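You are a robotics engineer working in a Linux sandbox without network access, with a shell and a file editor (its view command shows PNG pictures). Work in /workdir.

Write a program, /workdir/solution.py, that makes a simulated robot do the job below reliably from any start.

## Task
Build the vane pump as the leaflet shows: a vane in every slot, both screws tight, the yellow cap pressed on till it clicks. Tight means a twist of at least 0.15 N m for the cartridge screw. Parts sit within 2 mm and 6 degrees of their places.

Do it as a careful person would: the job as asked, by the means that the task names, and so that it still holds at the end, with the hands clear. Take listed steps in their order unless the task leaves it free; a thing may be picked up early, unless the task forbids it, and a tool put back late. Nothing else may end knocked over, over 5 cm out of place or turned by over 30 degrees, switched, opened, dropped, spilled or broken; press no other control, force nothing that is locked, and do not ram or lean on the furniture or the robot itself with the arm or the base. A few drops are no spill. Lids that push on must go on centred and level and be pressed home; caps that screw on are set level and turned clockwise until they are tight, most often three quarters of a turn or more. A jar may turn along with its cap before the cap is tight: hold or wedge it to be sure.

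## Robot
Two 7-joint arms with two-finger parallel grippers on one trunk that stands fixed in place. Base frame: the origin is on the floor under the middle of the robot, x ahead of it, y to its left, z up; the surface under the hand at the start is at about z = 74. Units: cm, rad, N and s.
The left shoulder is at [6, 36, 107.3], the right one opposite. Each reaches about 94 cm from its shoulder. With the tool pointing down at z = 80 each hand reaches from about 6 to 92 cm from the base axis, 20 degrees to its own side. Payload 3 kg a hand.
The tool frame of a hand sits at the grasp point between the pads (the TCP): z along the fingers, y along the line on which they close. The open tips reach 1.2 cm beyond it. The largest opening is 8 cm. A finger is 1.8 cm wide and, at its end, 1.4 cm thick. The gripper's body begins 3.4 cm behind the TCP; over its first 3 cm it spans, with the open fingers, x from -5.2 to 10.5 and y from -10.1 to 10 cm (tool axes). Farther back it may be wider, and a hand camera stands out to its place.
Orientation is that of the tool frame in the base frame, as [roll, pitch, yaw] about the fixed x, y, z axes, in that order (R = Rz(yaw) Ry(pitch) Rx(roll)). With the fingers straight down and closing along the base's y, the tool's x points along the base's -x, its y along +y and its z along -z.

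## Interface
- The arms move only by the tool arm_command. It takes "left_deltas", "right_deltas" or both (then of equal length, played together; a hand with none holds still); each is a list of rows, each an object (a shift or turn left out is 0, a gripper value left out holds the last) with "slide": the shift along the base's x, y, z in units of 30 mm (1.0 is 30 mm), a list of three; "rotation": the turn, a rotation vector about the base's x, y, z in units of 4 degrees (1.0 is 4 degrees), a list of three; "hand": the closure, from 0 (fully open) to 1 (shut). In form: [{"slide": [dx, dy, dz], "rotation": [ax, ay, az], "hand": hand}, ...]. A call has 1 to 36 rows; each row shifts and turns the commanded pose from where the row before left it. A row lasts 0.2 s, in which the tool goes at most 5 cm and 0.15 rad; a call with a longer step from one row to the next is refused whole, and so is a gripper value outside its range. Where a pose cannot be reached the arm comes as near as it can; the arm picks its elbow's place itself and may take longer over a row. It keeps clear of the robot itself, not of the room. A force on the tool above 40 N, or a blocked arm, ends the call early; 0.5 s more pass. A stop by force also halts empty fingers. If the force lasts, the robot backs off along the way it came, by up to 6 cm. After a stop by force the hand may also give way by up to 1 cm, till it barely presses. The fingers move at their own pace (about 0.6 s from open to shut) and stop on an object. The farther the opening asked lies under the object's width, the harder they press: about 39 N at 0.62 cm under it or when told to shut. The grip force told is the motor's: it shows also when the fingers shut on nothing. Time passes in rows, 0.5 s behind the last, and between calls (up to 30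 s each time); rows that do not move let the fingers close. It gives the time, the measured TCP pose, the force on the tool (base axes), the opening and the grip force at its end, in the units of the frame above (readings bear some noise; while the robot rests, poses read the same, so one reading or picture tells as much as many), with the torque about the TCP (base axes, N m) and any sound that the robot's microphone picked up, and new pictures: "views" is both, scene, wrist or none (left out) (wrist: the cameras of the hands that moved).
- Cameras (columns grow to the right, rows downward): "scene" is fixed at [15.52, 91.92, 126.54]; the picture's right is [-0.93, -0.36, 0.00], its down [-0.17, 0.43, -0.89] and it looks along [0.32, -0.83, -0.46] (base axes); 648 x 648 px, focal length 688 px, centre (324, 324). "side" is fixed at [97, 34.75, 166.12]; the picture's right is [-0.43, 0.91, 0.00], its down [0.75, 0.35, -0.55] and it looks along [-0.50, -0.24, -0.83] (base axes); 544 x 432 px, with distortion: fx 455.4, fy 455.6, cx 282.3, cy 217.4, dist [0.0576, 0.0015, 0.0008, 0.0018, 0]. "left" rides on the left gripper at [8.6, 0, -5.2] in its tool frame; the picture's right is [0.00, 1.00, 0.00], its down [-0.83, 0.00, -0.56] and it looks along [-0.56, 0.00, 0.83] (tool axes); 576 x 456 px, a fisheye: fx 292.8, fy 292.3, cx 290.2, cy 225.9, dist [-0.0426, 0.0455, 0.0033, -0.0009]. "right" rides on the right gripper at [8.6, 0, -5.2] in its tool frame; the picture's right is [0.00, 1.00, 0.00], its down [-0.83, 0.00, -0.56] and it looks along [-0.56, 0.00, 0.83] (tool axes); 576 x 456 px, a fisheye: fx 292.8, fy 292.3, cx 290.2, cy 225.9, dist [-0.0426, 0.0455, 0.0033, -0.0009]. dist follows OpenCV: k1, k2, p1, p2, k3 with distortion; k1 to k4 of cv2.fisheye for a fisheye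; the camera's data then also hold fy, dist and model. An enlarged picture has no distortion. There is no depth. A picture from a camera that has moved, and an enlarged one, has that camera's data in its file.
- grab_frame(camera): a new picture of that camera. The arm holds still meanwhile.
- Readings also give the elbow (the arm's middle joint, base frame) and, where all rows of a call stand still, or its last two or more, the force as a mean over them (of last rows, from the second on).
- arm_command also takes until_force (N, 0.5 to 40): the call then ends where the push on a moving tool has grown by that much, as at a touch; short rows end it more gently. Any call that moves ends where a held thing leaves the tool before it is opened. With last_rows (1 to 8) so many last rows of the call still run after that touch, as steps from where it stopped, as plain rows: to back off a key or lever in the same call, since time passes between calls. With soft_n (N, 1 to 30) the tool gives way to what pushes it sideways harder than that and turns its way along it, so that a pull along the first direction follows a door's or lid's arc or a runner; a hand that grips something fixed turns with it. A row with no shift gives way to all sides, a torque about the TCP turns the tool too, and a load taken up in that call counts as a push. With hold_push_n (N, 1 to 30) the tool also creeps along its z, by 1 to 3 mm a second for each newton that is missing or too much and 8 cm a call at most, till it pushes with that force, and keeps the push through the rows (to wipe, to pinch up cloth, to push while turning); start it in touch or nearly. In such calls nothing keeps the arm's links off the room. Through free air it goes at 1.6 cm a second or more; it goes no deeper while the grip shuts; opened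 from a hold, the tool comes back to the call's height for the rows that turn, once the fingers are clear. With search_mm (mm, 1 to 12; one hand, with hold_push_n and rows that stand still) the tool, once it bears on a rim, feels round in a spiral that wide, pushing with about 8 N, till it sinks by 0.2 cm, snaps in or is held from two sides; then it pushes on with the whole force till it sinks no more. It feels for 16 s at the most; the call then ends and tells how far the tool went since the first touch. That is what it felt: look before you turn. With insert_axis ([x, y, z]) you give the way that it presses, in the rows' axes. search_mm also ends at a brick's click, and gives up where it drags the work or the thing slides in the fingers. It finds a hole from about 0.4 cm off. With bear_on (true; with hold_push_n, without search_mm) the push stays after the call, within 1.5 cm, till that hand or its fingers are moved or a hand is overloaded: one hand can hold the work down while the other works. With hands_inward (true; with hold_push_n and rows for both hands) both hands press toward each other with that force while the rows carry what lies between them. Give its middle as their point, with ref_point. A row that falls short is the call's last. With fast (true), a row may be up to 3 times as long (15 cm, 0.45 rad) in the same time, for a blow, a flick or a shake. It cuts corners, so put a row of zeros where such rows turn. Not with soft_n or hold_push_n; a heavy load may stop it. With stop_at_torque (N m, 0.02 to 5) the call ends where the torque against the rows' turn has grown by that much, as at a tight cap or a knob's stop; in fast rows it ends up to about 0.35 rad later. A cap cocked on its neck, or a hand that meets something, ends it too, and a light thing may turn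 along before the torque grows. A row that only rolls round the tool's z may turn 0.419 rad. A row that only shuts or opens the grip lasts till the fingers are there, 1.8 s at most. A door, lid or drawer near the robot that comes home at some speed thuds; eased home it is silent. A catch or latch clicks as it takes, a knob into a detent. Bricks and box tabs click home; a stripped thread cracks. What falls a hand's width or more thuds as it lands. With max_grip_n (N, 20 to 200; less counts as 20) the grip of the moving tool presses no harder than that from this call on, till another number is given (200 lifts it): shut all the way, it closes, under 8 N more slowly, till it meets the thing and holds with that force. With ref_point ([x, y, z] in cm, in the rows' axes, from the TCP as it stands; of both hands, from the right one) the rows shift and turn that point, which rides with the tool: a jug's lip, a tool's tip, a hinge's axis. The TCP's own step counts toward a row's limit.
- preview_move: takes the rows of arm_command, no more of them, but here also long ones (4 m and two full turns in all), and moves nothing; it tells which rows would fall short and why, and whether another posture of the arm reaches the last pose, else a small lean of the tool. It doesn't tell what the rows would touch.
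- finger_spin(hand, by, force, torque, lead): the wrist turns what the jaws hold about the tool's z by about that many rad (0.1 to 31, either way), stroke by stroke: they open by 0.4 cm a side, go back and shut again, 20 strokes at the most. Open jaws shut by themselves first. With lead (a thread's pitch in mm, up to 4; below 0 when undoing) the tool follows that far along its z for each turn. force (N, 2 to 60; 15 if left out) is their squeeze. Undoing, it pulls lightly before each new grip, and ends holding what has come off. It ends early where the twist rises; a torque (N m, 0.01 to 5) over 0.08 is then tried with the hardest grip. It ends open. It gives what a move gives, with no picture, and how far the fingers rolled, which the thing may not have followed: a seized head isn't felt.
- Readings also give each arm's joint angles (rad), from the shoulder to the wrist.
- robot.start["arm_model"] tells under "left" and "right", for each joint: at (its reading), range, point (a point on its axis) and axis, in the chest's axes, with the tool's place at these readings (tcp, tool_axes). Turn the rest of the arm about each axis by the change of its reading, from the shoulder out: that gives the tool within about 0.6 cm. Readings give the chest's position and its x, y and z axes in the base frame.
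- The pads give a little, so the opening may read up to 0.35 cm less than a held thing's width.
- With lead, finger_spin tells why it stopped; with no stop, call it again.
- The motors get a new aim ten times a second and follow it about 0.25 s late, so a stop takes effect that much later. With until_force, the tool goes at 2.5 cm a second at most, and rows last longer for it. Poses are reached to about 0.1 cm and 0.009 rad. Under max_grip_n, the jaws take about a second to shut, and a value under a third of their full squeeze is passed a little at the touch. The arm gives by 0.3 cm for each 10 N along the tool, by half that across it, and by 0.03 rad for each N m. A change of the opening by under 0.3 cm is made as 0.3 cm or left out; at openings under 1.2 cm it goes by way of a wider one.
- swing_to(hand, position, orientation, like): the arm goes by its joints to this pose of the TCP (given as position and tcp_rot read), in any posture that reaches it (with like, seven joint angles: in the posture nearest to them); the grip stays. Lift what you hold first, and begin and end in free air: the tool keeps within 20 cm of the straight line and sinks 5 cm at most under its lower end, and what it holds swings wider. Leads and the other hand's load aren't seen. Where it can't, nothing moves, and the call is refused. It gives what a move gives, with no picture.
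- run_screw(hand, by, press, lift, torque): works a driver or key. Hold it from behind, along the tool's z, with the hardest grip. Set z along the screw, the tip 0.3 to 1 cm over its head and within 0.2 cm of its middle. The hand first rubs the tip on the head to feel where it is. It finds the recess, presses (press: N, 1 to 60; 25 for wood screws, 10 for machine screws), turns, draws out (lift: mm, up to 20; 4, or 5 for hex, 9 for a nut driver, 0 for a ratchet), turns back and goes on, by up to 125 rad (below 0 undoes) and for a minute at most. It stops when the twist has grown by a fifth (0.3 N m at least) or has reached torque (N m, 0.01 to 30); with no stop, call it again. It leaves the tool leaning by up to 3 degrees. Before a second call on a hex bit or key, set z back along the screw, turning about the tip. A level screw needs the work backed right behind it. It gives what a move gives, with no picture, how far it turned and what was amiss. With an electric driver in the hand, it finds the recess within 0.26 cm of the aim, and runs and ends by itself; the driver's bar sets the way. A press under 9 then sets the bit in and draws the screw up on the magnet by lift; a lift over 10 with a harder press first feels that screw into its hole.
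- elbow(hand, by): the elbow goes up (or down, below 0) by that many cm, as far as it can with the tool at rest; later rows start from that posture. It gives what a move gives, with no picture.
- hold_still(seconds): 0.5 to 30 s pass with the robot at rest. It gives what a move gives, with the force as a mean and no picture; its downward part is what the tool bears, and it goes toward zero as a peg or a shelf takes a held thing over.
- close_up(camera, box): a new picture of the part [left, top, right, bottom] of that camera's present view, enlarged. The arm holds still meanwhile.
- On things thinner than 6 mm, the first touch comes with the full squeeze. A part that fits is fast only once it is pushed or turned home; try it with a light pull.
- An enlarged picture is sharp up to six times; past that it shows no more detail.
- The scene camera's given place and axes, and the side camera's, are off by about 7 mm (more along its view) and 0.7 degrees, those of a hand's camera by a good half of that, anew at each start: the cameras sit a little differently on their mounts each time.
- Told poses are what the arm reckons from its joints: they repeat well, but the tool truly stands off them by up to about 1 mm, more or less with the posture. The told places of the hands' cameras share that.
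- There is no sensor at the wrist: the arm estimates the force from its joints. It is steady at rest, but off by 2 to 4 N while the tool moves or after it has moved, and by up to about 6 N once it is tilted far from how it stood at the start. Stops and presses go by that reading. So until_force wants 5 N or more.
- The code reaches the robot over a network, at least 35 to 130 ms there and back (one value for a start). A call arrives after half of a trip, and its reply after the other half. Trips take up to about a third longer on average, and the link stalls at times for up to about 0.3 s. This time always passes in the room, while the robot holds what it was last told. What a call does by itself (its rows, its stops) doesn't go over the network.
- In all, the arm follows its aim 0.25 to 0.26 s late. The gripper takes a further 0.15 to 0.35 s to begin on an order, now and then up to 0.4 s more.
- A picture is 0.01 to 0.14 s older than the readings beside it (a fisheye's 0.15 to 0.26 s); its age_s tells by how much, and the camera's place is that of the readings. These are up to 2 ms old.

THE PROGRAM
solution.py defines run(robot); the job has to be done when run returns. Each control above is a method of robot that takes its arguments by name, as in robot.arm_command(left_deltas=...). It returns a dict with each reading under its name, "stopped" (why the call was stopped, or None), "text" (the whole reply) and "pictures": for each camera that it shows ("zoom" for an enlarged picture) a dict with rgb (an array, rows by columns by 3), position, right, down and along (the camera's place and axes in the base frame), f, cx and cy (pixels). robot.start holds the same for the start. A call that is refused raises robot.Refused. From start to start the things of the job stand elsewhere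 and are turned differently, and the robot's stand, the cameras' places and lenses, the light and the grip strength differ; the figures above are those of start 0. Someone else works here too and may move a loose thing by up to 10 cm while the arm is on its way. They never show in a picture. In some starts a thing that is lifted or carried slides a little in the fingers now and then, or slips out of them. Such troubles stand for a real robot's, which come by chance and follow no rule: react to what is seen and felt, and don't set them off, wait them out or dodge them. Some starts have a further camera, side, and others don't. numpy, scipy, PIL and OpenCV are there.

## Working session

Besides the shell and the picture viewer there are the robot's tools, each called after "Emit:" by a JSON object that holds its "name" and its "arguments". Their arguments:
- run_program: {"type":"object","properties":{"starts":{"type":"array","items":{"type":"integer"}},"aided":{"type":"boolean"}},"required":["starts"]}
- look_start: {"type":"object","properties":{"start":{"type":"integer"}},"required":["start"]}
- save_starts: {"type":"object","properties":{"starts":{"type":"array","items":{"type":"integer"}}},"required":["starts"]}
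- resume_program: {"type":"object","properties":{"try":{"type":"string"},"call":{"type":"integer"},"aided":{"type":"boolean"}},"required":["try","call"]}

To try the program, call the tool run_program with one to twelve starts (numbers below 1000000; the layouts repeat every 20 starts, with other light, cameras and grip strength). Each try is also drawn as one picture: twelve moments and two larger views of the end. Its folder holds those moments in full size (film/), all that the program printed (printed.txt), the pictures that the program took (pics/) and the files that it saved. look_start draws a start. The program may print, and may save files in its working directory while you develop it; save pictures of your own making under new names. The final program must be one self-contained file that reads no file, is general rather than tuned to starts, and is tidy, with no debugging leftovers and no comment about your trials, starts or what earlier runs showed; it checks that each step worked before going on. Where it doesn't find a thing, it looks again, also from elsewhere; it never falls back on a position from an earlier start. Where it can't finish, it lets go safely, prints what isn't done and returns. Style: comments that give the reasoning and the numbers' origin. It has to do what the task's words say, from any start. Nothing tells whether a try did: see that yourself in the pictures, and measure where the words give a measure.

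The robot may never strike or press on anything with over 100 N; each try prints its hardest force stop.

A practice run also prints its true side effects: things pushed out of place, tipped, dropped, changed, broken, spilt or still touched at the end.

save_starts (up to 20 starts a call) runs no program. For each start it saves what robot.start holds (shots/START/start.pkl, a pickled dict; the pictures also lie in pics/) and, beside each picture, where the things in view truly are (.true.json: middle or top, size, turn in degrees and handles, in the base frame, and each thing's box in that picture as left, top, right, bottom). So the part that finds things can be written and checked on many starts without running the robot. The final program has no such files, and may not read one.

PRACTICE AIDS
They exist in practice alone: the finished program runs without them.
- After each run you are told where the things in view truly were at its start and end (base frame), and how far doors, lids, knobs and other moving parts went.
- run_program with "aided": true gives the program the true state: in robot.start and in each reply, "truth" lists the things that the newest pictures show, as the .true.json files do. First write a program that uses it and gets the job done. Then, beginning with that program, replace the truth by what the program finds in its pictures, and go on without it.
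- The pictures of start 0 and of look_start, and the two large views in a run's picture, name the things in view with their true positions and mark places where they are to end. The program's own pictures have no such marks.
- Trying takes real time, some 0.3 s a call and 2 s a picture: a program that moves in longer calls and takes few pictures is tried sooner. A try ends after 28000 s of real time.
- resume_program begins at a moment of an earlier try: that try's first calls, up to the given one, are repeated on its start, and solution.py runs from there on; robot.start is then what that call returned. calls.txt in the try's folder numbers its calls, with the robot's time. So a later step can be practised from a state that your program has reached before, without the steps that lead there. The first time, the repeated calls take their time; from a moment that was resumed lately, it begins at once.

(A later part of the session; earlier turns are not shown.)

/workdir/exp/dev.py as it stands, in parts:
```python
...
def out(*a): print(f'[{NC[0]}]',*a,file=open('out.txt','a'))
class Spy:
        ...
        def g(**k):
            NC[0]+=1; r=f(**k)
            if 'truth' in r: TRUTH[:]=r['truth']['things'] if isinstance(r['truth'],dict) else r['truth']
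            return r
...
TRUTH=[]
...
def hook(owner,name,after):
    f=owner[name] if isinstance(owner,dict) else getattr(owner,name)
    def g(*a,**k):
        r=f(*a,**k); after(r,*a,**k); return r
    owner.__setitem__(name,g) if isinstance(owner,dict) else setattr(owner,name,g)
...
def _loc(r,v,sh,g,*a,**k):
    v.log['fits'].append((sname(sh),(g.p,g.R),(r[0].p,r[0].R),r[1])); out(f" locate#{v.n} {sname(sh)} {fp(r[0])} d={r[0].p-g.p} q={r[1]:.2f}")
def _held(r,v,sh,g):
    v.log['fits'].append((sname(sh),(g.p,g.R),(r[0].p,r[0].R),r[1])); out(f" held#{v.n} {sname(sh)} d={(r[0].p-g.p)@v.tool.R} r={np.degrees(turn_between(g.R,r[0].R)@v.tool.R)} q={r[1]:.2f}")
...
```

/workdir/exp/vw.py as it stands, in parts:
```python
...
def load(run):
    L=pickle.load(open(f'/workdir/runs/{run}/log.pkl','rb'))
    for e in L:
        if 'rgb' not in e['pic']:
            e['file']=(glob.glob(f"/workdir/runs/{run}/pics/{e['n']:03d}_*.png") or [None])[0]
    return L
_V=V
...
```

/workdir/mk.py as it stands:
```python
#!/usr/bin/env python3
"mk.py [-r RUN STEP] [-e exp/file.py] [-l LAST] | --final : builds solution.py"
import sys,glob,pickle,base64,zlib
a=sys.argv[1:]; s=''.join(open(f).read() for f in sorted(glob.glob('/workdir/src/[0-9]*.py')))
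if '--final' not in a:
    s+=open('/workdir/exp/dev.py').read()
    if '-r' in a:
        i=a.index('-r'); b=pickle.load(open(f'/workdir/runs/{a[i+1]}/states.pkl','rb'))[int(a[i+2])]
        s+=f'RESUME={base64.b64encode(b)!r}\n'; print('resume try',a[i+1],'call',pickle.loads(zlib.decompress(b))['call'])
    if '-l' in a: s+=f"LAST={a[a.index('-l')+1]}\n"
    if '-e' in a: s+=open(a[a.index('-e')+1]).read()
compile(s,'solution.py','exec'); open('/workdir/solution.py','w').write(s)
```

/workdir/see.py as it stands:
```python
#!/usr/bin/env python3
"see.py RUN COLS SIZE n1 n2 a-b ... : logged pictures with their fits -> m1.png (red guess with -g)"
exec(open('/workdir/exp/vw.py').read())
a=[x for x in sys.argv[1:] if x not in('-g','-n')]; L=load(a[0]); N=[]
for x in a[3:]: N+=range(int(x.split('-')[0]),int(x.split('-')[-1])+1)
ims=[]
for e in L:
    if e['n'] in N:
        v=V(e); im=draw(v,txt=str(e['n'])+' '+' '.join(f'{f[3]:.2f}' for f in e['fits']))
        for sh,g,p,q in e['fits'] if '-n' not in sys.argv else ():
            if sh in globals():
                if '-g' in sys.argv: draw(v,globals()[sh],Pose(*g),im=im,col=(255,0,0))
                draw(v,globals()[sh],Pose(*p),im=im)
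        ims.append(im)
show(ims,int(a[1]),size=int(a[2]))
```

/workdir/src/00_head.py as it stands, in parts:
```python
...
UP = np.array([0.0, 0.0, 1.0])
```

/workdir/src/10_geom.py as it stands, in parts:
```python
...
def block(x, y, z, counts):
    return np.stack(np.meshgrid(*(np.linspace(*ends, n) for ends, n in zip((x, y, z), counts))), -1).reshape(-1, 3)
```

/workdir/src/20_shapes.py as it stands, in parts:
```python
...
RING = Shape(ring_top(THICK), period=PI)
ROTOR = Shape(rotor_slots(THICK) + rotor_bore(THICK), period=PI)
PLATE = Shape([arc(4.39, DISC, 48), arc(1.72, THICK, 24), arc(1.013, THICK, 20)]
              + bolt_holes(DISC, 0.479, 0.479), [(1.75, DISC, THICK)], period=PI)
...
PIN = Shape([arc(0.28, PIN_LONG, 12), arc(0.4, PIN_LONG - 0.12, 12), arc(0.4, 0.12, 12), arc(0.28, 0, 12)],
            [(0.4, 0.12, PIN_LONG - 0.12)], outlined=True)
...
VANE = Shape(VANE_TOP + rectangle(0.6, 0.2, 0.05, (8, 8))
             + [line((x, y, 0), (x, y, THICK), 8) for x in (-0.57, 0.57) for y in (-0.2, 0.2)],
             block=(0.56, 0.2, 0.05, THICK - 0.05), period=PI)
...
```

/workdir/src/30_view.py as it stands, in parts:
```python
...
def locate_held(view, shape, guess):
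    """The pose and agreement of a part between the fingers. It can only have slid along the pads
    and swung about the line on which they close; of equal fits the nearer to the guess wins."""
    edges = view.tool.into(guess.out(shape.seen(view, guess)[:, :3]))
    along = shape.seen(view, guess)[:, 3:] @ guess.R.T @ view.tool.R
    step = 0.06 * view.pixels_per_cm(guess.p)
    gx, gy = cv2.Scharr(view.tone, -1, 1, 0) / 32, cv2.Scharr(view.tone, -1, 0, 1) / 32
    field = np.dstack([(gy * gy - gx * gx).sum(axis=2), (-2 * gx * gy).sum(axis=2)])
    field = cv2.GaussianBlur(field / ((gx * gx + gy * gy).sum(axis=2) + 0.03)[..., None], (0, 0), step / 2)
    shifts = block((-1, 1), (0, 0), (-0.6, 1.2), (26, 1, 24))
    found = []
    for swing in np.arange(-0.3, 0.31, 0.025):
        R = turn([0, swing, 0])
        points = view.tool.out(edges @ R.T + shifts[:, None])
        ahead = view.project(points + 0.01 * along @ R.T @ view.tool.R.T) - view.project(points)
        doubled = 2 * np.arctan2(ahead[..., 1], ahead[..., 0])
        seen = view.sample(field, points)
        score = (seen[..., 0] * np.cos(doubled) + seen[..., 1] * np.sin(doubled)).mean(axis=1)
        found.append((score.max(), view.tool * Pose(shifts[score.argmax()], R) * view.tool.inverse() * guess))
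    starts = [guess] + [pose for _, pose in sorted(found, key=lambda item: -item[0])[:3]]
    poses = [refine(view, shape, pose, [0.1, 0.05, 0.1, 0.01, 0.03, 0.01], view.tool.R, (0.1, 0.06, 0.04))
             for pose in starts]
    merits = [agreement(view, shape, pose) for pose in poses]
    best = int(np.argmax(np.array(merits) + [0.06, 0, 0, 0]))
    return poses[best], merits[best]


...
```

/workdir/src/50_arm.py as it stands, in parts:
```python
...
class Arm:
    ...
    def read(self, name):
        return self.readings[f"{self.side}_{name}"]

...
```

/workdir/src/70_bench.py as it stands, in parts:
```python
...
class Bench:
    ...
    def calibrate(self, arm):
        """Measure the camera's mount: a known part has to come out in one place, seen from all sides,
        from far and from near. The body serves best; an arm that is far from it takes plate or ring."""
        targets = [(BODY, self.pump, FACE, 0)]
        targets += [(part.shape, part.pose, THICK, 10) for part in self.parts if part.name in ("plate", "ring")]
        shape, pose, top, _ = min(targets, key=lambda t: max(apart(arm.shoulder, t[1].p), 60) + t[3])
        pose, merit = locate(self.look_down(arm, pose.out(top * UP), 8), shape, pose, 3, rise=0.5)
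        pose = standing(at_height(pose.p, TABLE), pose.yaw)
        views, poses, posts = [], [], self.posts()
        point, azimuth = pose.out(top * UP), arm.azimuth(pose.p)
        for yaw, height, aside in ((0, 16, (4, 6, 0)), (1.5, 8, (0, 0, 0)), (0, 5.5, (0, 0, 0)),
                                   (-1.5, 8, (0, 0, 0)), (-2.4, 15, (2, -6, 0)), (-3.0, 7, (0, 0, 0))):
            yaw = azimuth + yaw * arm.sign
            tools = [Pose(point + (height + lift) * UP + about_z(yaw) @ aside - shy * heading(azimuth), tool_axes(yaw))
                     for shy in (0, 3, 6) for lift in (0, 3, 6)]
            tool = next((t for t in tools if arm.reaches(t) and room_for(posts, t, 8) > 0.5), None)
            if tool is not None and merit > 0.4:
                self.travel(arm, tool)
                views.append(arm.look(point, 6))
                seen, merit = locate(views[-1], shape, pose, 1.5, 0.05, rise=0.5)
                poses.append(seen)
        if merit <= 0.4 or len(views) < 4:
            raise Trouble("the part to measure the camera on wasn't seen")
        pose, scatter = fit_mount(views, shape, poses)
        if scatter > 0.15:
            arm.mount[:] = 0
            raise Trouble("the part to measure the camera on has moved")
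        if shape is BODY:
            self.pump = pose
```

```bash
cd /workdir && cut -c1-220 runs/013_start3/out.txt | sed -n 1,200p | awk 'NR>18' ; ls runs/013_start3/pics | head -30; head -20 runs/013_start3/calls.txt | cut -c1-150
```

```text
[24]  locate#24 BODY [38.29  1.   74.36] y159.4 l0.5 d=[-0.06 -0.11  0.36] q=0.92
[25]    r arm_ n14  t=40.4 p=[38.44  1.14 85.63] e=[0.09 0.03 0.03] r=[ 1 -1 -1] F=[-0.4, -0.4, -0.2] Tz=-0.14 o=8.0 g=0.0
[26]  locate#26 BODY [37.57  1.45 74.31] y159.4 l0.6 d=[-0.78  0.34  0.31] q=0.89
[27]    r arm_ n13  t=43.7 p=[38.31  1.14 83.18] e=[-0.04  0.03  0.08] r=[0 0 2] F=[1.2, 0.3, 0.2] Tz=-0.26 o=8.0 g=0.0
[28]  locate#28 BODY [38.22  1.11 74.44] y159.1 l0.7 d=[-0.13 -0.    0.44] q=0.97
[29]    r arm_ n13  t=47.0 p=[38.38  1.09 85.64] e=[ 0.03 -0.02  0.04] r=[ 2 -2  3] F=[0.3, 1.7, -1.8] Tz=-0.19 o=8.0 g=0.1
[30]  locate#30 BODY [38.73  1.69 74.36] y159.2 l0.6 d=[0.37 0.58 0.36] q=0.90
[31]    r arm_ n10  t=49.6 p=[35.73  6.85 92.62] e=[0.04 0.   0.02] r=[-4  2  2] F=[0.8, -0.9, -1.2] Tz=-0.21 o=8.0 g=0.0
[32]  locate#32 BODY [38.33  2.09 74.28] y159.5 l0.6 d=[-0.02  0.98  0.28] q=0.83
[33]    r arm_ n8  t=51.9 p=[38.37  1.15 84.6 ] e=[0.02 0.04 0.  ] r=[-1  2  0] F=[0.9, 1.2, -0.9] Tz=-0.15 o=8.0 g=0.1
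[34]  locate#34 BODY [38.06  2.28 74.43] y159.3 l0.6 d=[-0.29  1.17  0.43] q=0.89
[34]  mount [-0.41  0.36  0.43] [-5.  1. -3.] [38.1   1.64 74.  ] y159.6 l0.0 0.077
[35]    r arm_ n36  t=60.2 p=[ 24.79 -52.29 110.96] e=[ 0.79  3.71 -0.04] r=[  4   0 280] F=[1.5, -0.6, -1.4] Tz=-0.3 o=8.0 g=0.2
[36]    r arm_ n2  t=61.2 p=[ 23.96 -55.85 111.03] e=[-0.04  0.15  0.03] r=[-1  1  1] F=[-0.3, 1.4, -1.2] Tz=-0.14 o=8.0 g=0.0
[37]    l arm_ n21  t=65.9 p=[42.01 -2.59 87.15] e=[ 0.03 -0.08  0.06] r=[0 2 1] F=[1.8, 0.4, -2.4] Tz=-0.03 o=8.0 g=0.0
[38]  locate#38 BODY [38.3   1.73 74.06] y159.5 l0.7 d=[0.2  0.09 0.06] q=0.87
[39]    l arm_ n6  t=68.8 p=[45.41  2.77 93.57] e=[-0.   -0.16 -0.03] r=[ 3  0 -4] F=[1.0, 1.5, -1.0] Tz=0.02 o=8.0 g=0.1
[40]  locate#40 BODY [38.25  1.93 74.17] y159.7 l0.2 d=[-0.05  0.2   0.17] q=0.68
[41]    l arm_ n14  t=73.0 p=[38.24  1.7  85.57] e=[-0.06 -0.03 -0.03] r=[ 2 -1 -2] F=[1.0, -0.2, -0.5] Tz=0.13 o=8.0 g=0.0
[42]  locate#42 BODY [37.97  1.64 73.94] y159.6 l0.3 d=[-0.33 -0.09 -0.06] q=0.98
[43]    l arm_ n13  t=76.3 p=[38.2   1.68 83.1 ] e=[-0.1  -0.05  0.  ] r=[5 0 0] F=[1.1, 0.7, -1.9] Tz=0.06 o=8.0 g=0.0
[44]  locate#44 BODY [38.26  1.8  73.99] y159.5 l0.1 d=[-0.04  0.08 -0.01] q=0.88
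[45]    l arm_ n13  t=79.6 p=[38.21  1.67 85.66] e=[-0.09 -0.06  0.06] r=[-1 -4 -2] F=[0.8, 0.6, -1.9] Tz=0.15 o=8.0 g=0.1
[46]  locate#46 BODY [38.44  1.52 73.95] y159.3 l0.1 d=[ 0.14 -0.21 -0.05] q=0.85
[47]    l arm_ n10  t=82.2 p=[36.66  7.86 92.61] e=[-0.09  0.    0.01] r=[-2 -3  0] F=[1.3, -0.7, -2.4] Tz=0.1 o=8.0 g=0.1
[48]  locate#48 BODY [38.26  1.36 73.92] y159.7 l0.2 d=[-0.04 -0.37 -0.08] q=0.80
[49]    l arm_ n8  t=84.5 p=[38.18  1.59 84.67] e=[-0.12 -0.14  0.07] r=[ 2  1 -2] F=[0.4, -0.1, -2.6] Tz=0.2 o=8.0 g=0.0
[50]  locate#50 BODY [38.15  1.14 74.07] y159.4 l0.3 d=[-0.15 -0.58  0.07] q=0.87
[50]  mount [-0.13 -0.38 -0.03] [-6. -1. -9.] [38.19  1.54 74.  ] y160.0 l0.0 0.106
[50]  stock body(38.2,3.0)0.95 rack(41.6,25.8)0.98 rack(32.8,25.7)0.97 rack(32.1,-25.1)0.97 key(43.0,-33.8)0.92 plate(56.2,-15.8)1.00 ring(58.9,-33.8)0.98 rotor(54.2,15.1)1.00 cap(59.0,6.2)0.99 bush(53.3,-5.8)0.99 screw(
[50]  leaflet [69.5  8.  74. ] y-4.0 l0.0
[51]    l arm_ n36  t=98.7 p=[ 24.69  52.68 111.03] e=[ 0.69 -3.32  0.03] r=[  -6   -1 -275] F=[1.3, -0.6, -0.6] Tz=0.01 o=8.0 g=0.0
[52]    l arm_ n2  t=99.7 p=[ 23.8   56.11 111.  ] e=[-0.2   0.11  0.  ] r=[-7 -3  2] F=[1.2, 1.8, -0.9] Tz=0.03 o=8.0 g=0.1
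[53]    r arm_ n14  t=103.0 p=[ 37.32 -22.62  89.59] e=[-0.    0.24  0.1 ] r=[1 0 5] F=[1.6, -0.2, -1.6] Tz=-0.22 o=8.0 g=0.0
[54]  locate#54 PIN_IN_HOLE [ 32.18 -30.87  74.6 ] y89.5 l0.0 d=[0.15 0.78 0.  ] q=0.31
[54]  locate#54 PIN_IN_HOLE [ 32.2  -26.89  74.6 ] y89.5 l0.0 d=[0.13 0.36 0.  ] q=0.48
[54]  locate#54 PIN_IN_HOLE [ 32.2  -22.71  74.6 ] y89.5 l0.0 d=[0.09 0.14 0.  ] q=0.82
[54]  locate#54 PIN_IN_HOLE [ 32.19 -18.33  74.6 ] y89.5 l0.0 d=[0.05 0.13 0.  ] q=0.73
[54] === step 1 fit pin sim 103.0 real 124
[54]  plan pin left pick yaw -1.06 tilt 0.00 put yaw -1.57 tilt 0.00
[55]    r arm_ n13  t=106.4 p=[ 23.99 -56.01 110.91] e=[-0.01 -0.01 -0.09] r=[ 7 -5 -4] F=[2.4, 0.9, -1.1] Tz=-0.26 o=8.0 g=0.0
[56]    l arm_ n24  t=114.1 p=[ 31.92 -18.2   84.65] e=[-0.27  0.13  0.05] r=[ 1 -1 -6] F=[-0.4, 0.0, 0.5] Tz=0.08 o=2.12 g=0.2
[57]  locate#57 PIN_IN_HOLE [ 32.   -18.28  74.6 ] y92.4 l0.0 d=[-0.19  0.05  0.  ] q=0.94
[58]    l arm_ n1  t=114.9 p=[ 32.11 -18.3   81.59] e=[ 0.11 -0.02 -0.01] r=[3 4 2] F=[0.0, -1.6, -1.8] Tz=0.0 o=2.12 g=0.0
[59]    l arm_ n7 {'until_force': 8} t=116.9 p=[ 32.07 -18.32  78.06] e=[ 0.07 -0.04 -0.04] r=[2 6 1] F=[0.7, 0.3, -1.1] Tz=0.11 o=2.12 g=0.1
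[60]    l arm_ n1  t=117.6 p=[ 31.99 -18.28  78.07] e=[-0.01  0.   -0.03] r=[-1 -2  1] F=[1.8, 0.3, -0.8] Tz=0.05 o=2.12 g=0.0
[61]    l arm_ n1  t=118.8 p=[ 31.98 -18.28  78.08] e=[-0.02  0.   -0.02] r=[-1 -2  1] F=[1.8, 0.2, -0.9] Tz=0.05 o=0.7 g=24.7
[62]    l arm_ n3  t=120.1 p=[ 31.99 -18.23  81.08] e=[-0.01  0.05 -0.02] r=[-1 -2  1] F=[1.7, -1.7, -1.1] Tz=-0.08 o=0.7 g=24.6
[63]    l arm_ n8  t=123.0 p=[35.69 -2.04 87.96] e=[ 0.01 -0.   -0.01] r=[ 0 -5  4] F=[0.8, 0.2, 0.2] Tz=0.1 o=0.7 g=24.5
[64]  locate#64 BODY [38.16  1.58 74.  ] y160.1 l0.0 d=[-0.03  0.04  0.  ] q=0.80
[65]  held#65 PIN d=[-1.04  0.02  0.33] r=[-0.66 -4.72  0.01] q=0.74
[66]    l arm_ n1  t=124.1 p=[35.69 -0.29 87.98] e=[ 0.01 -0.01  0.01] r=[-5 -1  2] F=[0.0, -0.7, -1.4] Tz=0.03 o=0.7 g=25.5
[67]    l arm_ n13 {'until_force': 8} t=127.3 p=[35.72 -0.33 81.87] e=[ 0.04 -0.05 -0.  ] r=[-5 -1  2] F=[1.7, 1.2, -1.1] Tz=0.11 o=0.7 g=24.8
[68]    l arm_ n1  t=128.0 p=[35.62 -0.3  81.84] e=[-0.06 -0.02 -0.03] r=[ 2 -5  1] F=[2.0, 1.3, -0.9] Tz=0.06 o=0.7 g=24.7
[69]    l arm_ n1  t=128.8 p=[35.72 -0.28 81.91] e=[ 0.04 -0.    0.04] r=[-2  8  2] F=[1.5, 0.5, -0.7] Tz=-0.03 o=0.7 g=25.1
[70]    l arm_ n1  t=129.5 p=[35.72 -0.27 81.89] e=[0.04 0.01 0.02] r=[ 2 -4  1] F=[1.6, 0.6, -0.8] Tz=0.03 o=0.7 g=25.1
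[71]    l arm_ n7 {'until_force': 8} t=131.2 p=[35.68 -0.28 81.11] e=[ 0.   -0.    0.89] r=[ 2 -4  1] F=[1.9, 0.5, -0.3] Tz=0.24 o=0.7 g=24.3 STOP stopped in row 5 (left hand): the force on the tool changed by as much as
[72]    l arm_ n4  t=132.5 p=[35.68 -0.23 85.08] e=[ 0.    0.05 -0.03] r=[0 0 0] F=[1.0, -0.3, -2.2] Tz=0.1 o=0.7 g=25.2
[73]    l arm_ n3  t=133.7 p=[35.74 -1.27 88.32] e=[ 0.06  0.   -0.05] r=[0 1 1] F=[0.0, 0.9, -1.8] Tz=0.05 o=0.7 g=25.0
[74]  locate#74 BODY [38.19  1.56 74.  ] y160.1 l0.0 d=[ 0.03 -0.02  0.  ] q=0.80
[75]  held#75 PIN d=[-0.01 -0.    0.01] r=[-0.   0.2 -0. ] q=0.68
[76]    l arm_ n1  t=134.8 p=[35.75 -0.21 88.31] e=[ 0.04  0.06 -0.06] r=[3 1 1] F=[-0.9, 0.5, -0.9] Tz=0.03 o=0.7 g=25.2
[77]    l arm_ n13 {'until_force': 8} t=137.9 p=[35.76 -0.27 81.83] e=[ 0.05  0.   -0.05] r=[3 1 1] F=[0.7, 0.4, -0.6] Tz=0.24 o=0.7 g=25.1
[78]    l arm_ n1  t=138.7 p=[35.68 -0.25 81.92] e=[-0.03  0.02  0.04] r=[-4  5  0] F=[1.1, -0.6, -0.3] Tz=0.17 o=0.7 g=25.0
[79]    l arm_ n1  t=139.4 p=[35.71 -0.27 81.83] e=[ 0.    0.   -0.05] r=[4 1 1] F=[0.3, -1.2, -0.4] Tz=0.17 o=0.7 g=25.1
[80]    l arm_ n7 {'until_force': 8} t=141.0 p=[35.67 -0.24 81.09] e=[-0.04  0.03  0.86] r=[4 1 1] F=[0.0, 1.3, -0.9] Tz=0.17 o=0.7 g=25.1 STOP stopped in row 5 (left hand): the force on the tool changed by as much as wa
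[81]    l arm_ n4  t=142.4 p=[35.7  -0.27 85.07] e=[ 0.03 -0.03 -0.02] r=[0 0 0] F=[0.8, 0.2, -2.7] Tz=-0.13 o=0.7 g=25.1
[82]    l arm_ n3  t=143.5 p=[35.69 -1.3  88.37] e=[-0.02 -0.03 -0.01] r=[ 0  1 -8] F=[0.8, -1.7, -1.8] Tz=-0.05 o=0.7 g=24.9
[83]  locate#83 BODY [38.16  1.56 74.  ] y160.0 l0.0 d=[-0.03 -0.    0.  ] q=0.78
[84]  held#84 PIN d=[0.02 0.   0.02] r=[0.02 0.95 0.  ] q=0.67
[85]    l arm_ n1  t=144.6 p=[35.7  -0.26 88.33] e=[ 0.02 -0.03 -0.05] r=[-1 -6 -7] F=[0.1, -1.3, -2.6] Tz=0.06 o=0.7 g=24.8
[86]    l arm_ n13 {'until_force': 8} t=147.8 p=[35.71 -0.29 81.89] e=[ 0.03 -0.06 -0.  ] r=[-6 -3 -6] F=[0.5, -0.3, -1.8] Tz=0.14 o=0.7 g=24.8
[87]    l arm_ n1  t=148.5 p=[35.73 -0.25 81.89] e=[ 0.05 -0.02 -0.  ] r=[5 1 2] F=[0.1, -1.0, -1.4] Tz=0.04 o=0.7 g=25.1
[88]    l arm_ n1  t=149.3 p=[35.64 -0.18 81.86] e=[-0.04  0.05 -0.03] r=[5 3 2] F=[0.7, -1.2, -1.0] Tz=0.11 o=0.7 g=24.8
[89]    l arm_ n1  t=150.0 p=[35.75 -0.24 81.84] e=[ 0.07 -0.01 -0.05] r=[-6 -3  1] F=[1.4, 0.0, -0.6] Tz=0.04 o=0.7 g=25.0
[90]    l arm_ n7 {'until_force': 8} t=151.8 p=[35.73 -0.27 81.08] e=[ 0.05 -0.04  0.84] r=[-8 -3  1] F=[0.1, 0.5, -0.2] Tz=-0.04 o=0.7 g=25.0 STOP stopped in row 6 (left hand): the force on the tool changed by as much a
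[91]    l arm_ n4  t=153.1 p=[35.71 -0.24 85.09] e=[-0.02  0.03  0.01] r=[2 2 0] F=[1.3, -0.7, -0.8] Tz=-0.04 o=0.7 g=25.1
[92]    l arm_ n3  t=154.3 p=[35.65 -1.17 88.39] e=[-0.03  0.06 -0.  ] r=[ 5 -4 -4] F=[2.5, 0.1, -1.7] Tz=-0.04 o=0.7 g=24.7
[93]  locate#93 BODY [38.18  1.58 74.  ] y160.0 l0.0 d=[0.02 0.02 0.  ] q=0.81
[94]  held#94 PIN d=[ 0.01  0.   -0.  ] r=[0.04 0.36 0.  ] q=0.67
[95]    l arm_ n1  t=155.4 p=[35.66 -0.13 88.38] e=[-0.04  0.06 -0.01] r=[ 2  0 -4] F=[2.1, -1.7, -1.9] Tz=0.08 o=0.7 g=25.4
[96]    l arm_ n14 {'until_force': 8} t=158.7 p=[35.69 -0.19 81.94] e=[-0.01  0.    0.06] r=[ 4  0 -4] F=[0.5, 0.0, -0.6] Tz=0.11 o=0.7 g=24.9
[97]    l arm_ n7 {'until_force': 8} t=160.3 p=[35.66 -0.22 81.07] e=[-0.04 -0.03  0.84] r=[ 4  0 -4] F=[-0.3, 0.5, -1.1] Tz=0.11 o=0.7 g=25.0 STOP stopped in row 5 (left hand): the force on the tool changed by as much a
[98]    l arm_ n4  t=161.7 p=[35.63 -0.14 85.05] e=[-0.03  0.08 -0.02] r=[0 2 0] F=[0.5, -0.3, -2.0] Tz=0.1 o=0.7 g=24.9
[98] TROUBLE the pin doesn't go in
[98] CRASH Traceback (most recent call last):
  File "solution.py", line 1272, in run
    job.persist(*st) if hasattr(job,'persist') else st[0](*st[1:])
                                                    ~~~~~^^^^^^^^^
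  File "solution.py", line 1157, in fit
    self.insert(part, plan, held, turned)
    ~~~~~~~~~~~^^^^^^^^^^^^^^^^^^^^^^^^^^
  File "solution.py", line 1147, in insert
    raise Trouble(f"the {part.name} doesn't go in")
<run_path>.Trouble: the pin doesn't go in

000_left.json
000_left.png
000_right.json
000_right.png
000_scene.json
000_scene.png
000_side.json
000_side.png
006_left.json
006_left.png
008_left.json
008_left.png
010_left.json
010_left.png
013_left.json
013_left.png
017_right.json
017_right.png
019_right.json
019_right.png
021_right.json
021_right.png
024_right.json
024_right.png
027_zoom.json
027_zoom.png
029_zoom.json
029_zoom.png
032_zoom.json
032_zoom.png
1 1.0 s arm_command
2 2.1 s arm_command
3 5.6 s arm_command
4 6.9 s arm_command
5 7.0 s grab_frame
6 8.3 s arm_command
7 8.4 s grab_frame
8 10.4 s arm_command
9 10.4 s grab_frame
10 11.8 s arm_command
11 11.8 s grab_frame
12 15.6 s arm_command
13 17.3 s arm_command
14 17.3 s grab_frame
15 18.7 s arm_command
16 18.8 s grab_frame
17 21.5 s arm_command
18 21.5 s grab_frame
19 23.7 s arm_command
20 23.7 s grab_frame
```

```bash
cd /workdir && python3 - <<'E'
p='exp/vw.py'; s=open(p).read()
s=s.replace('''    for e in L:
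        if 'rgb' not in e['pic']:
            e['file']=(glob.glob(f"/workdir/runs/{run}/pics/{e['n']:03d}_*.png") or [None])[0]
''','''    F=sorted((f for f in glob.glob(f"/workdir/runs/{run}/pics/*.png") if int(os.path.basename(f).split('_')[0])>0),key=lambda f:int(os.path.basename(f).split('_')[0]))
    if L and 'rgb' not in L[0]['pic']:
        if len(F)!=len(L): print('pictures',len(F),'log',len(L))
        for e,f in zip(L[::-1],F[::-1]): e['file']=f
''')
open(p,'w').write(s)
E
./see.py 013_start3 3 480 57 64 65 75 28 44 -g; sed -n 50,70p runs/013_start3/calls.txt
```

```text
50 84.5 s close_up
51 98.7 s arm_command
52 99.7 s arm_command
53 103.0 s arm_command
54 103.0 s close_up
55 106.4 s arm_command
56 114.1 s arm_command
57 114.1 s close_up
58 114.9 s arm_command
59 116.9 s arm_command
60 117.6 s arm_command
61 118.8 s arm_command
62 120.1 s arm_command
63 123.0 s arm_command
64 123.0 s close_up
65 123.1 s close_up
66 124.1 s arm_command
67 127.3 s arm_command
68 128.0 s arm_command
69 128.8 s arm_command
70 129.5 s arm_command
```

View /workdir/m1.png

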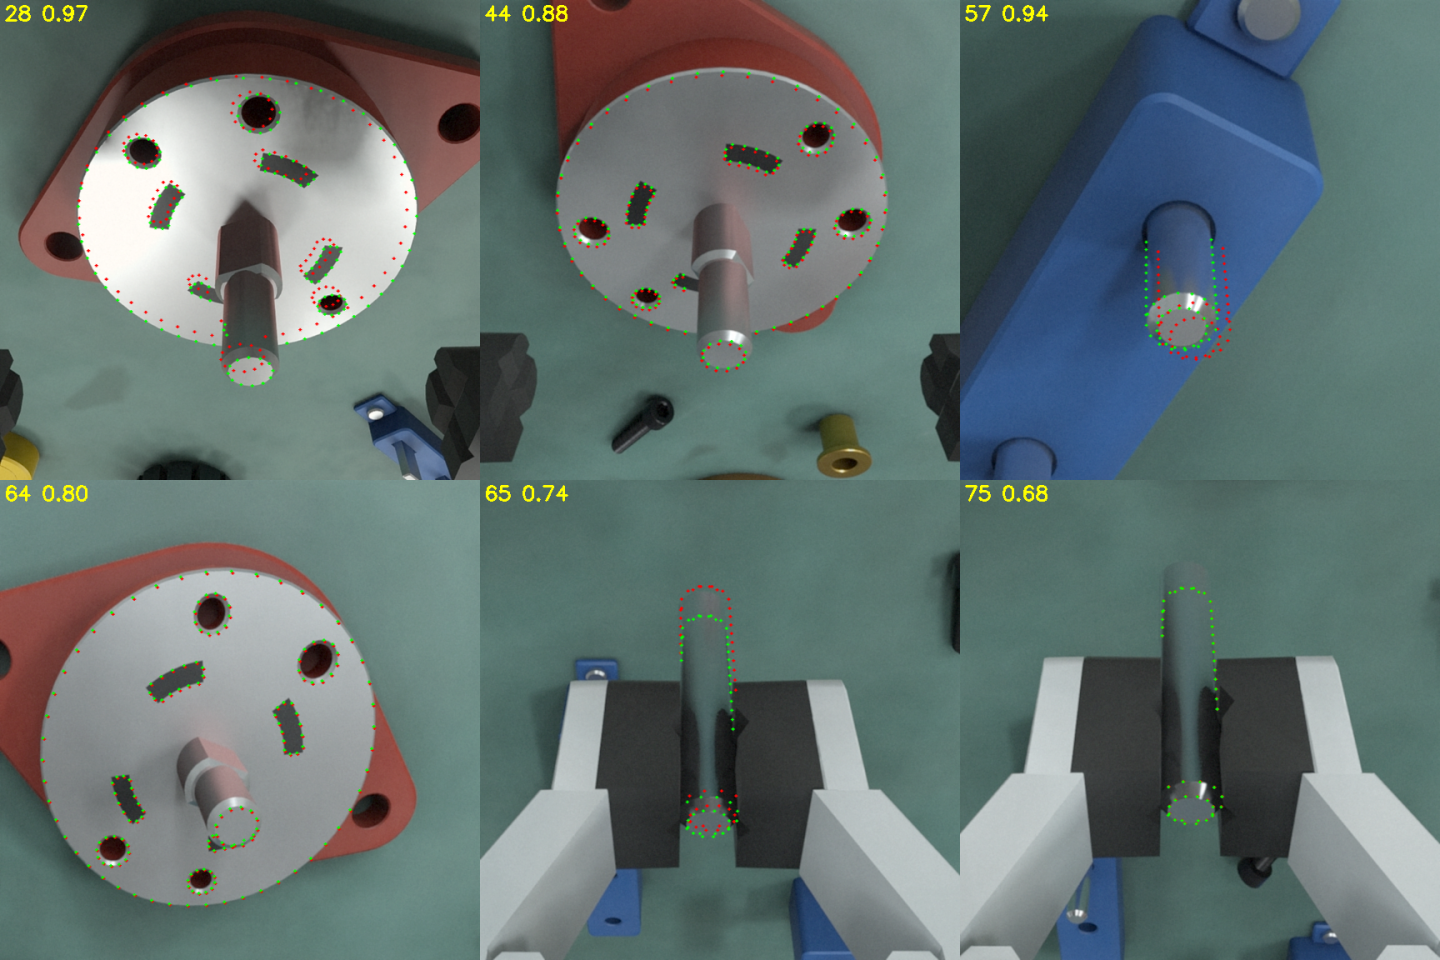

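```bash
cd /workdir && python3 - <<'E'
p='src/30_view.py'; s=open(p).read()
s=s.replace("shifts = block((-1, 1), (0, 0), (-0.6, 1.2), (26, 1, 24))","shifts = block((0, 0), (0, 0), (-0.6, 1.2), (1, 1, 46))")
s=s.replace("[0.1, 0.05, 0.1, 0.01, 0.03, 0.01]","[0.02, 0.05, 0.04, 0.005, 0.005, 0.005]")
s=s.replace("[0.06, 0, 0, 0]","[0.2, 0, 0, 0]")
open(p,'w').write(s)
p='src/70_bench.py'; s=open(p).read()
s=s.replace("scatter > 0.15","scatter > 0.3")
open(p,'w').write(s)
p='exp/dev.py'; s=open(p).read()
s=s.replace('''q={r[1]:.2f}")
hook(Arm,'call\'''','''q={r[1]:.2f} "+tr(sh,g))
def tr(sh,g):
    if not TRUTH: return ''
    h={PIN:1.9,VANE:1.1,RING:1.1,ROTOR:1.1,PLATE:1.1}.get(sh,0); c=g.out(h*UP); t=min(TRUTH,key=lambda t:np.linalg.norm(t['centre']-c))
    return f"TRUE {t['name']} d={np.array(t['centre'])-c} yaw {t['yaw']} vs {np.degrees(g.yaw):.0f} tilt {t['tilt']}"
hook(Arm,'call\'''')
open(p,'w').write(s)
E
./mk.py
```

```text
(no output)
```

Emit:
{"name": "run_program", "arguments": {"starts": [3,2,7,9], "aided": true}}

```text
start 3: the program ran to its end; ended at 218 s after 134 calls; force stops 0; side effects: none; picture: runs/014_start3/film.png
truly, at the start (base frame, cm): vane pump body middle [38.1, 1.6, 77.9], turned -20.0 degrees; locating pin middle [32.0, -18.4, 76.5], turned -90.0 degrees; locating pin middle [32.0, -22.8, 76.5], turned -90.0 degrees; cam ring middle [58.5, -33.7, 75.1], turned -153.0 degrees; slotted rotor middle [54.0, 15.0, 75.1], turned -4.0 degrees; vane middle [33.0, 17.6, 75.6], turned -90.0 degrees; vane middle [33.0, 21.8, 75.6], turned -90.0 degrees; vane middle [33.0, 26.0, 75.6], turned -90.0 degrees; vane middle [33.0, 30.2, 75.6], turned -90.0 degrees; vane middle [33.0, 34.4, 75.6], turned -90.0 degrees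; vane middle [42.0, 17.6, 75.6], turned -90.0 degrees; vane middle [42.0, 21.8, 75.6], turned -90.0 degrees; vane middle [42.0, 26.0, 75.6], turned -90.0 degrees; vane middle [42.0, 30.2, 75.6], turned -90.0 degrees; vane middle [42.0, 34.4, 75.6], turned -90.0 degrees; pressure plate middle [56.1, -15.6, 75.1], turned -110.0 degrees
truly, at the end (base frame, cm): vane pump body middle [38.2, 1.6, 77.9], turned -20.0 degrees; locating pin middle [35.7, -1.0, 78.4], turned -119.0 degrees; locating pin middle [40.7, 4.1, 78.4], turned -39.0 degrees; cam ring middle [38.2, 1.6, 78.7], turned -21.0 degrees; slotted rotor middle [63.3, 17.6, 75.1], turned 5.0 degrees; vane middle [33.0, 17.6, 75.6], turned -90.0 degrees; vane middle [33.0, 21.8, 75.6], turned -90.0 degrees; vane middle [33.0, 26.0, 75.6], turned -90.0 degrees; vane middle [33.0, 30.2, 75.6], turned -90.0 degrees; vane middle [33.0, 34.4, 75.6], turned -90.0 degrees; vane middle [42.0, 17.6, 75.6], turned -90.0 degrees; vane middle [42.0, 21.8, 75.6], turned -90.0 degrees; vane middle [42.0, 26.0, 75.6], turned -90.0 degrees; vane middle [42.0, 30.2, 75.6], turned -90.0 degrees; vane middle [42.0, 34.4, 75.6], turned -90.0 degrees; pressure plate middle [56.1, -15.6, 75.1], turned -110.0 degrees
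FAILED n fit
    held = self.take(part, plan)
  File "solution.py", line 1101, in take
    raise Trouble(f"the jaws read {width} cm on the {part.name}")
<run_path>.Trouble: the jaws read 0.0 cm on the rotor

start 2: the program ran to its end; ended at 119 s after 62 calls; force stops 0; side effects: vp dowel1 is still touched; picture: runs/014_start2/film.png
truly, at the start (base frame, cm): vane pump body middle [56.2, 1.7, 77.9], turned 35.0 degrees; locating pin middle [37.0, -18.4, 76.5], turned -90.0 degrees; locating pin middle [37.0, -22.8, 76.5], turned -90.0 degrees; cam ring middle [33.1, -0.5, 75.1], turned -3.0 degrees; slotted rotor middle [51.9, 39.9, 75.1], turned 18.0 degrees; vane middle [38.0, 17.6, 75.6], turned -90.0 degrees; vane middle [38.0, 21.8, 75.6], turned -90.0 degrees; vane middle [38.0, 26.0, 75.6], turned -90.0 degrees; vane middle [38.0, 30.2, 75.6], turned -90.0 degrees; vane middle [38.0, 34.4, 75.6], turned -90.0 degrees; vane middle [47.0, 17.6, 75.6], turned -90.0 degrees; vane middle [47.0, 21.8, 75.6], turned -90.0 degrees; vane middle [47.0, 26.0, 75.6], turned -90.0 degrees; vane middle [47.0, 30.2, 75.6], turned -90.0 degrees; vane middle [47.0, 34.4, 75.6], turned -90.0 degrees; pressure plate middle [47.2, -18.1, 75.1], turned 122.0 degrees
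truly, at the end (base frame, cm): vane pump body middle [56.2, 1.7, 77.9], turned 35.0 degrees; locating pin middle [56.6, -0.8, 86.4], turned -69.0 degrees; locating pin middle [37.0, -22.8, 76.5], turned -90.0 degrees; cam ring middle [33.1, -0.5, 75.1], turned -3.0 degrees; slotted rotor middle [51.9, 39.9, 75.1], turned 18.0 degrees; vane middle [38.0, 17.6, 75.6], turned -90.0 degrees; vane middle [38.0, 21.8, 75.6], turned -90.0 degrees; vane middle [38.0, 26.0, 75.6], turned -90.0 degrees; vane middle [38.0, 30.2, 75.6], turned -90.0 degrees; vane middle [38.0, 34.4, 75.6], turned -90.0 degrees; vane middle [47.0, 17.6, 75.6], turned -90.0 degrees; vane middle [47.0, 21.8, 75.6], turned -90.0 degrees; vane middle [47.0, 26.0, 75.6], turned -90.0 degrees; vane middle [47.0, 30.2, 75.6], turned -90.0 degrees; vane middle [47.0, 34.4, 75.6], turned -90.0 degrees; pressure plate middle [47.2, -18.1, 75.1], turned 122.0 degrees
FAILED _pump(arm, step.pump)
    ~~~~~~~~~~~~~~^^^^^^^^^^^^^^^^
  File "solution.py", line 1121, in find_pump
    raise Trouble("the pump isn't where it was")
<run_path>.Trouble: the pump isn't where it was

start 7: the program ran to its end; ended at 208 s after 125 calls; force stops 0; side effects: vp rotor is still touched; picture: runs/014_start7/film.png
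truly, at the start (base frame, cm): vane pump body middle [45.0, 10.0, 77.9], turned -90.0 degrees; locating pin middle [32.0, -8.4, 76.5], turned -90.0 degrees; locating pin middle [32.0, -12.8, 76.5], turned -90.0 degrees; cam ring middle [44.5, -6.0, 75.1], turned -39.0 degrees; slotted rotor middle [55.7, 30.0, 75.1], turned 112.0 degrees; vane middle [33.0, 27.6, 75.6], turned -90.0 degrees; vane middle [33.0, 31.8, 75.6], turned -90.0 degrees; vane middle [33.0, 36.0, 75.6], turned -90.0 degrees; vane middle [33.0, 40.2, 75.6], turned -90.0 degrees; vane middle [33.0, 44.4, 75.6], turned -90.0 degrees; vane middle [42.0, 27.6, 75.6], turned -90.0 degrees; vane middle [42.0, 31.8, 75.6], turned -90.0 degrees; vane middle [42.0, 36.0, 75.6], turned -90.0 degrees; vane middle [42.0, 40.2, 75.6], turned -90.0 degrees; vane middle [42.0, 44.4, 75.6], turned -90.0 degrees; pressure plate middle [57.8, 11.6, 75.1], turned 42.0 degrees
truly, at the end (base frame, cm): vane pump body middle [45.0, 10.0, 77.9], turned -90.0 degrees; locating pin middle [41.7, 11.5, 78.5], turned -77.0 degrees; locating pin middle [48.3, 8.5, 78.4], turned -73.0 degrees; cam ring middle [45.0, 10.0, 78.7], turned -90.0 degrees; slotted rotor middle [49.1, 7.3, 85.6], turned 90.0 degrees; vane middle [33.0, 27.6, 75.6], turned -90.0 degrees; vane middle [33.0, 31.8, 75.6], turned -90.0 degrees; vane middle [33.0, 36.0, 75.6], turned -90.0 degrees; vane middle [33.0, 40.2, 75.6], turned -90.0 degrees; vane middle [33.0, 44.4, 75.6], turned -90.0 degrees; vane middle [42.0, 27.6, 75.6], turned -90.0 degrees; vane middle [42.0, 31.8, 75.6], turned -90.0 degrees; vane middle [42.0, 36.0, 75.6], turned -90.0 degrees; vane middle [42.0, 40.2, 75.6], turned -90.0 degrees; vane middle [42.0, 44.4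, 75.6], turned -90.0 degrees; pressure plate middle [57.8, 11.6, 75.1], turned 42.0 degrees
FAILED _pump(arm, step.pump)
    ~~~~~~~~~~~~~~^^^^^^^^^^^^^^^^
  File "solution.py", line 1121, in find_pump
    raise Trouble("the pump isn't where it was")
<run_path>.Trouble: the pump isn't where it was

start 9: the program ran to its end; ended at 38 s after 21 calls; force stops 0; side effects: none; picture: runs/014_start9/film.png
truly, at the start (base frame, cm): vane pump body middle [64.6, -7.7, 77.9], turned 151.0 degrees; locating pin middle [47.0, -28.4, 76.5], turned -90.0 degrees; locating pin middle [47.0, -32.8, 76.5], turned -90.0 degrees; cam ring middle [55.8, -28.5, 75.1], turned -78.0 degrees; slotted rotor middle [57.5, 30.6, 75.1], turned 47.0 degrees; vane middle [48.0, 7.6, 75.6], turned -90.0 degrees; vane middle [48.0, 11.8, 75.6], turned -90.0 degrees; vane middle [48.0, 16.0, 75.6], turned -90.0 degrees; vane middle [48.0, 20.2, 75.6], turned -90.0 degrees; vane middle [48.0, 24.4, 75.6], turned -90.0 degrees; vane middle [57.0, 7.6, 75.6], turned -90.0 degrees; vane middle [57.0, 11.8, 75.6], turned -90.0 degrees; vane middle [57.0, 16.0, 75.6], turned -90.0 degrees; vane middle [57.0, 20.2, 75.6], turned -90.0 degrees; vane middle [57.0, 24.4, 75.6], turned -90.0 degrees; pressure plate middle [70.8, -25.0, 75.1], turned 73.0 degrees
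truly, at the end (base frame, cm): vane pump body middle [64.6, -7.7, 77.9], turned 151.0 degrees; locating pin middle [47.0, -28.4, 76.5], turned -90.0 degrees; locating pin middle [47.0, -32.8, 76.5], turned -90.0 degrees; cam ring middle [55.8, -28.5, 75.1], turned -78.0 degrees; slotted rotor middle [57.5, 30.6, 75.1], turned 47.0 degrees; vane middle [48.0, 7.6, 75.6], turned -90.0 degrees; vane middle [48.0, 11.8, 75.6], turned -90.0 degrees; vane middle [48.0, 16.0, 75.6], turned -90.0 degrees; vane middle [48.0, 20.2, 75.6], turned -90.0 degrees; vane middle [48.0, 24.4, 75.6], turned -90.0 degrees; vane middle [57.0, 7.6, 75.6], turned -90.0 degrees; vane middle [57.0, 11.8, 75.6], turned -90.0 degrees; vane middle [57.0, 16.0, 75.6], turned -90.0 degrees; vane middle [57.0, 20.2, 75.6], turned -90.0 degrees; vane middle [57.0, 24.4, 75.6], turned -90.0 degrees; pressure plate middle [70.8, -25.0, 75.1], turned 73.0 degrees
FAILED   ~~~~~~~~~~~^^^^^^^^^^^
  File "solution.py", line 930, in travel
    raise Trouble(f"the {arm.side} arm didn't get where it was sent")
<run_path>.Trouble: the right arm didn't get where it was sent
```

```bash
cd /workdir; for r in runs/014*; do echo $r; grep -v '^\[[0-9]*\]    ' $r/out.txt | grep -v 'locate#[2-5][0-9] ' | cut -c1-190 | tail -n +3 | grep -E 'held|===|TROUBLE|mount|CRASH|Error'; done
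```

```text
runs/014_start2
[34]  mount [ 0.69 -0.54 -0.65] [ -1.  -2. -12.] [56.32  1.74 74.  ] y-144.9 l0.0 0.111
[50]  mount [ 0.02 -0.25 -0.3 ] [-3. -9. -7.] [56.3   1.61 74.  ] y-144.4 l0.0 0.075
[53] === step 1 fit pin sim 101.5 real 135
[62] TROUBLE the pump isn't where it was
[62] CRASH Traceback (most recent call last):
    self.insert(part, plan, held, turned)
runs/014_start3
[34]  mount [-0.39  0.16  0.31] [-12.   5. -17.] [38.1   1.63 74.  ] y160.2 l0.0 0.126
[50]  mount [-0.1  -0.32  0.  ] [-3. -3. -8.] [38.19  1.57 74.  ] y160.0 l0.0 0.031
[54] === step 1 fit pin sim 102.0 real 134
[64]  held#64 PIN d=[-0.04 -0.02  0.  ] r=[0.01 0.15 0.  ] q=0.70 TRUE locating pin d=[-0.01 -0.1   0.05] yaw -119.0 vs 60 tilt 0
[74]  held#74 PIN d=[0.   0.   0.03] r=[ 0.05  1.14 -0.  ] q=0.63 TRUE locating pin d=[-0.03  0.06  0.08] yaw -119.0 vs 60 tilt 1
[80] === step 2 fit pin sim 139.8 real 190
[90]  held#90 PIN d=[-0.07 -0.01  0.07] r=[-0.02  0.08  0.  ] q=0.95 TRUE locating pin d=[0.01 0.03 0.04] yaw -39.0 vs 140 tilt 1
[99] === step 3 fit ring sim 162.2 real 222
[114]  held#114 RING d=[-0.06  0.04 -0.01] r=[-0.49 -0.05  0.02] q=0.92 TRUE cam ring d=[-0.03  0.12  0.06] yaw -21.0 vs 160 tilt 0
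[123] === step 4 fit rotor sim 197.8 real 271
[134] TROUBLE the jaws read 0.0 cm on the rotor
[134] CRASH Traceback (most recent call last):
    held = self.take(part, plan)
runs/014_start7
[34]  mount [ 0.2  -0.06  0.4 ] [ 1. -8. -6.] [45.07 10.05 74.  ] y90.1 l0.0 0.142
[50]  mount [ 0.49  0.12 -0.43] [-5. -3.  6.] [44.93 10.04 74.  ] y89.9 l0.0 0.063
[53] === step 1 fit pin sim 103.0 real 137
[64]  held#64 PIN d=[ 0.01 -0.03  0.02] r=[-0.28  1.65  0.  ] q=0.79 TRUE locating pin d=[-0.05  0.15  0.04] yaw -70.0 vs 110 tilt 1
[73] === step 2 fit pin sim 132.6 real 179
[82]  held#82 PIN d=[-0.   -0.04 -0.05] r=[-0.07  0.64  0.  ] q=0.75 TRUE locating pin d=[0.05 0.09 0.07] yaw -73.0 vs 110 tilt 0
[91] === step 3 fit ring sim 153.9 real 212
[104]  held#104 RING d=[0.   0.12 0.05] r=[-0.18 -0.33 -1.  ] q=0.84 TRUE cam ring d=[-0.05  0.1   0.01] yaw -89.0 vs 90 tilt 1
[113] === step 4 fit rotor sim 186.6 real 258
[125] TROUBLE the pump isn't where it was
[125] CRASH Traceback (most recent call last):
    self.insert(part, plan, held, turned)
runs/014_start9
[21] TROUBLE the right arm didn't get where it was sent
[21] CRASH Traceback (most recent call last):
```

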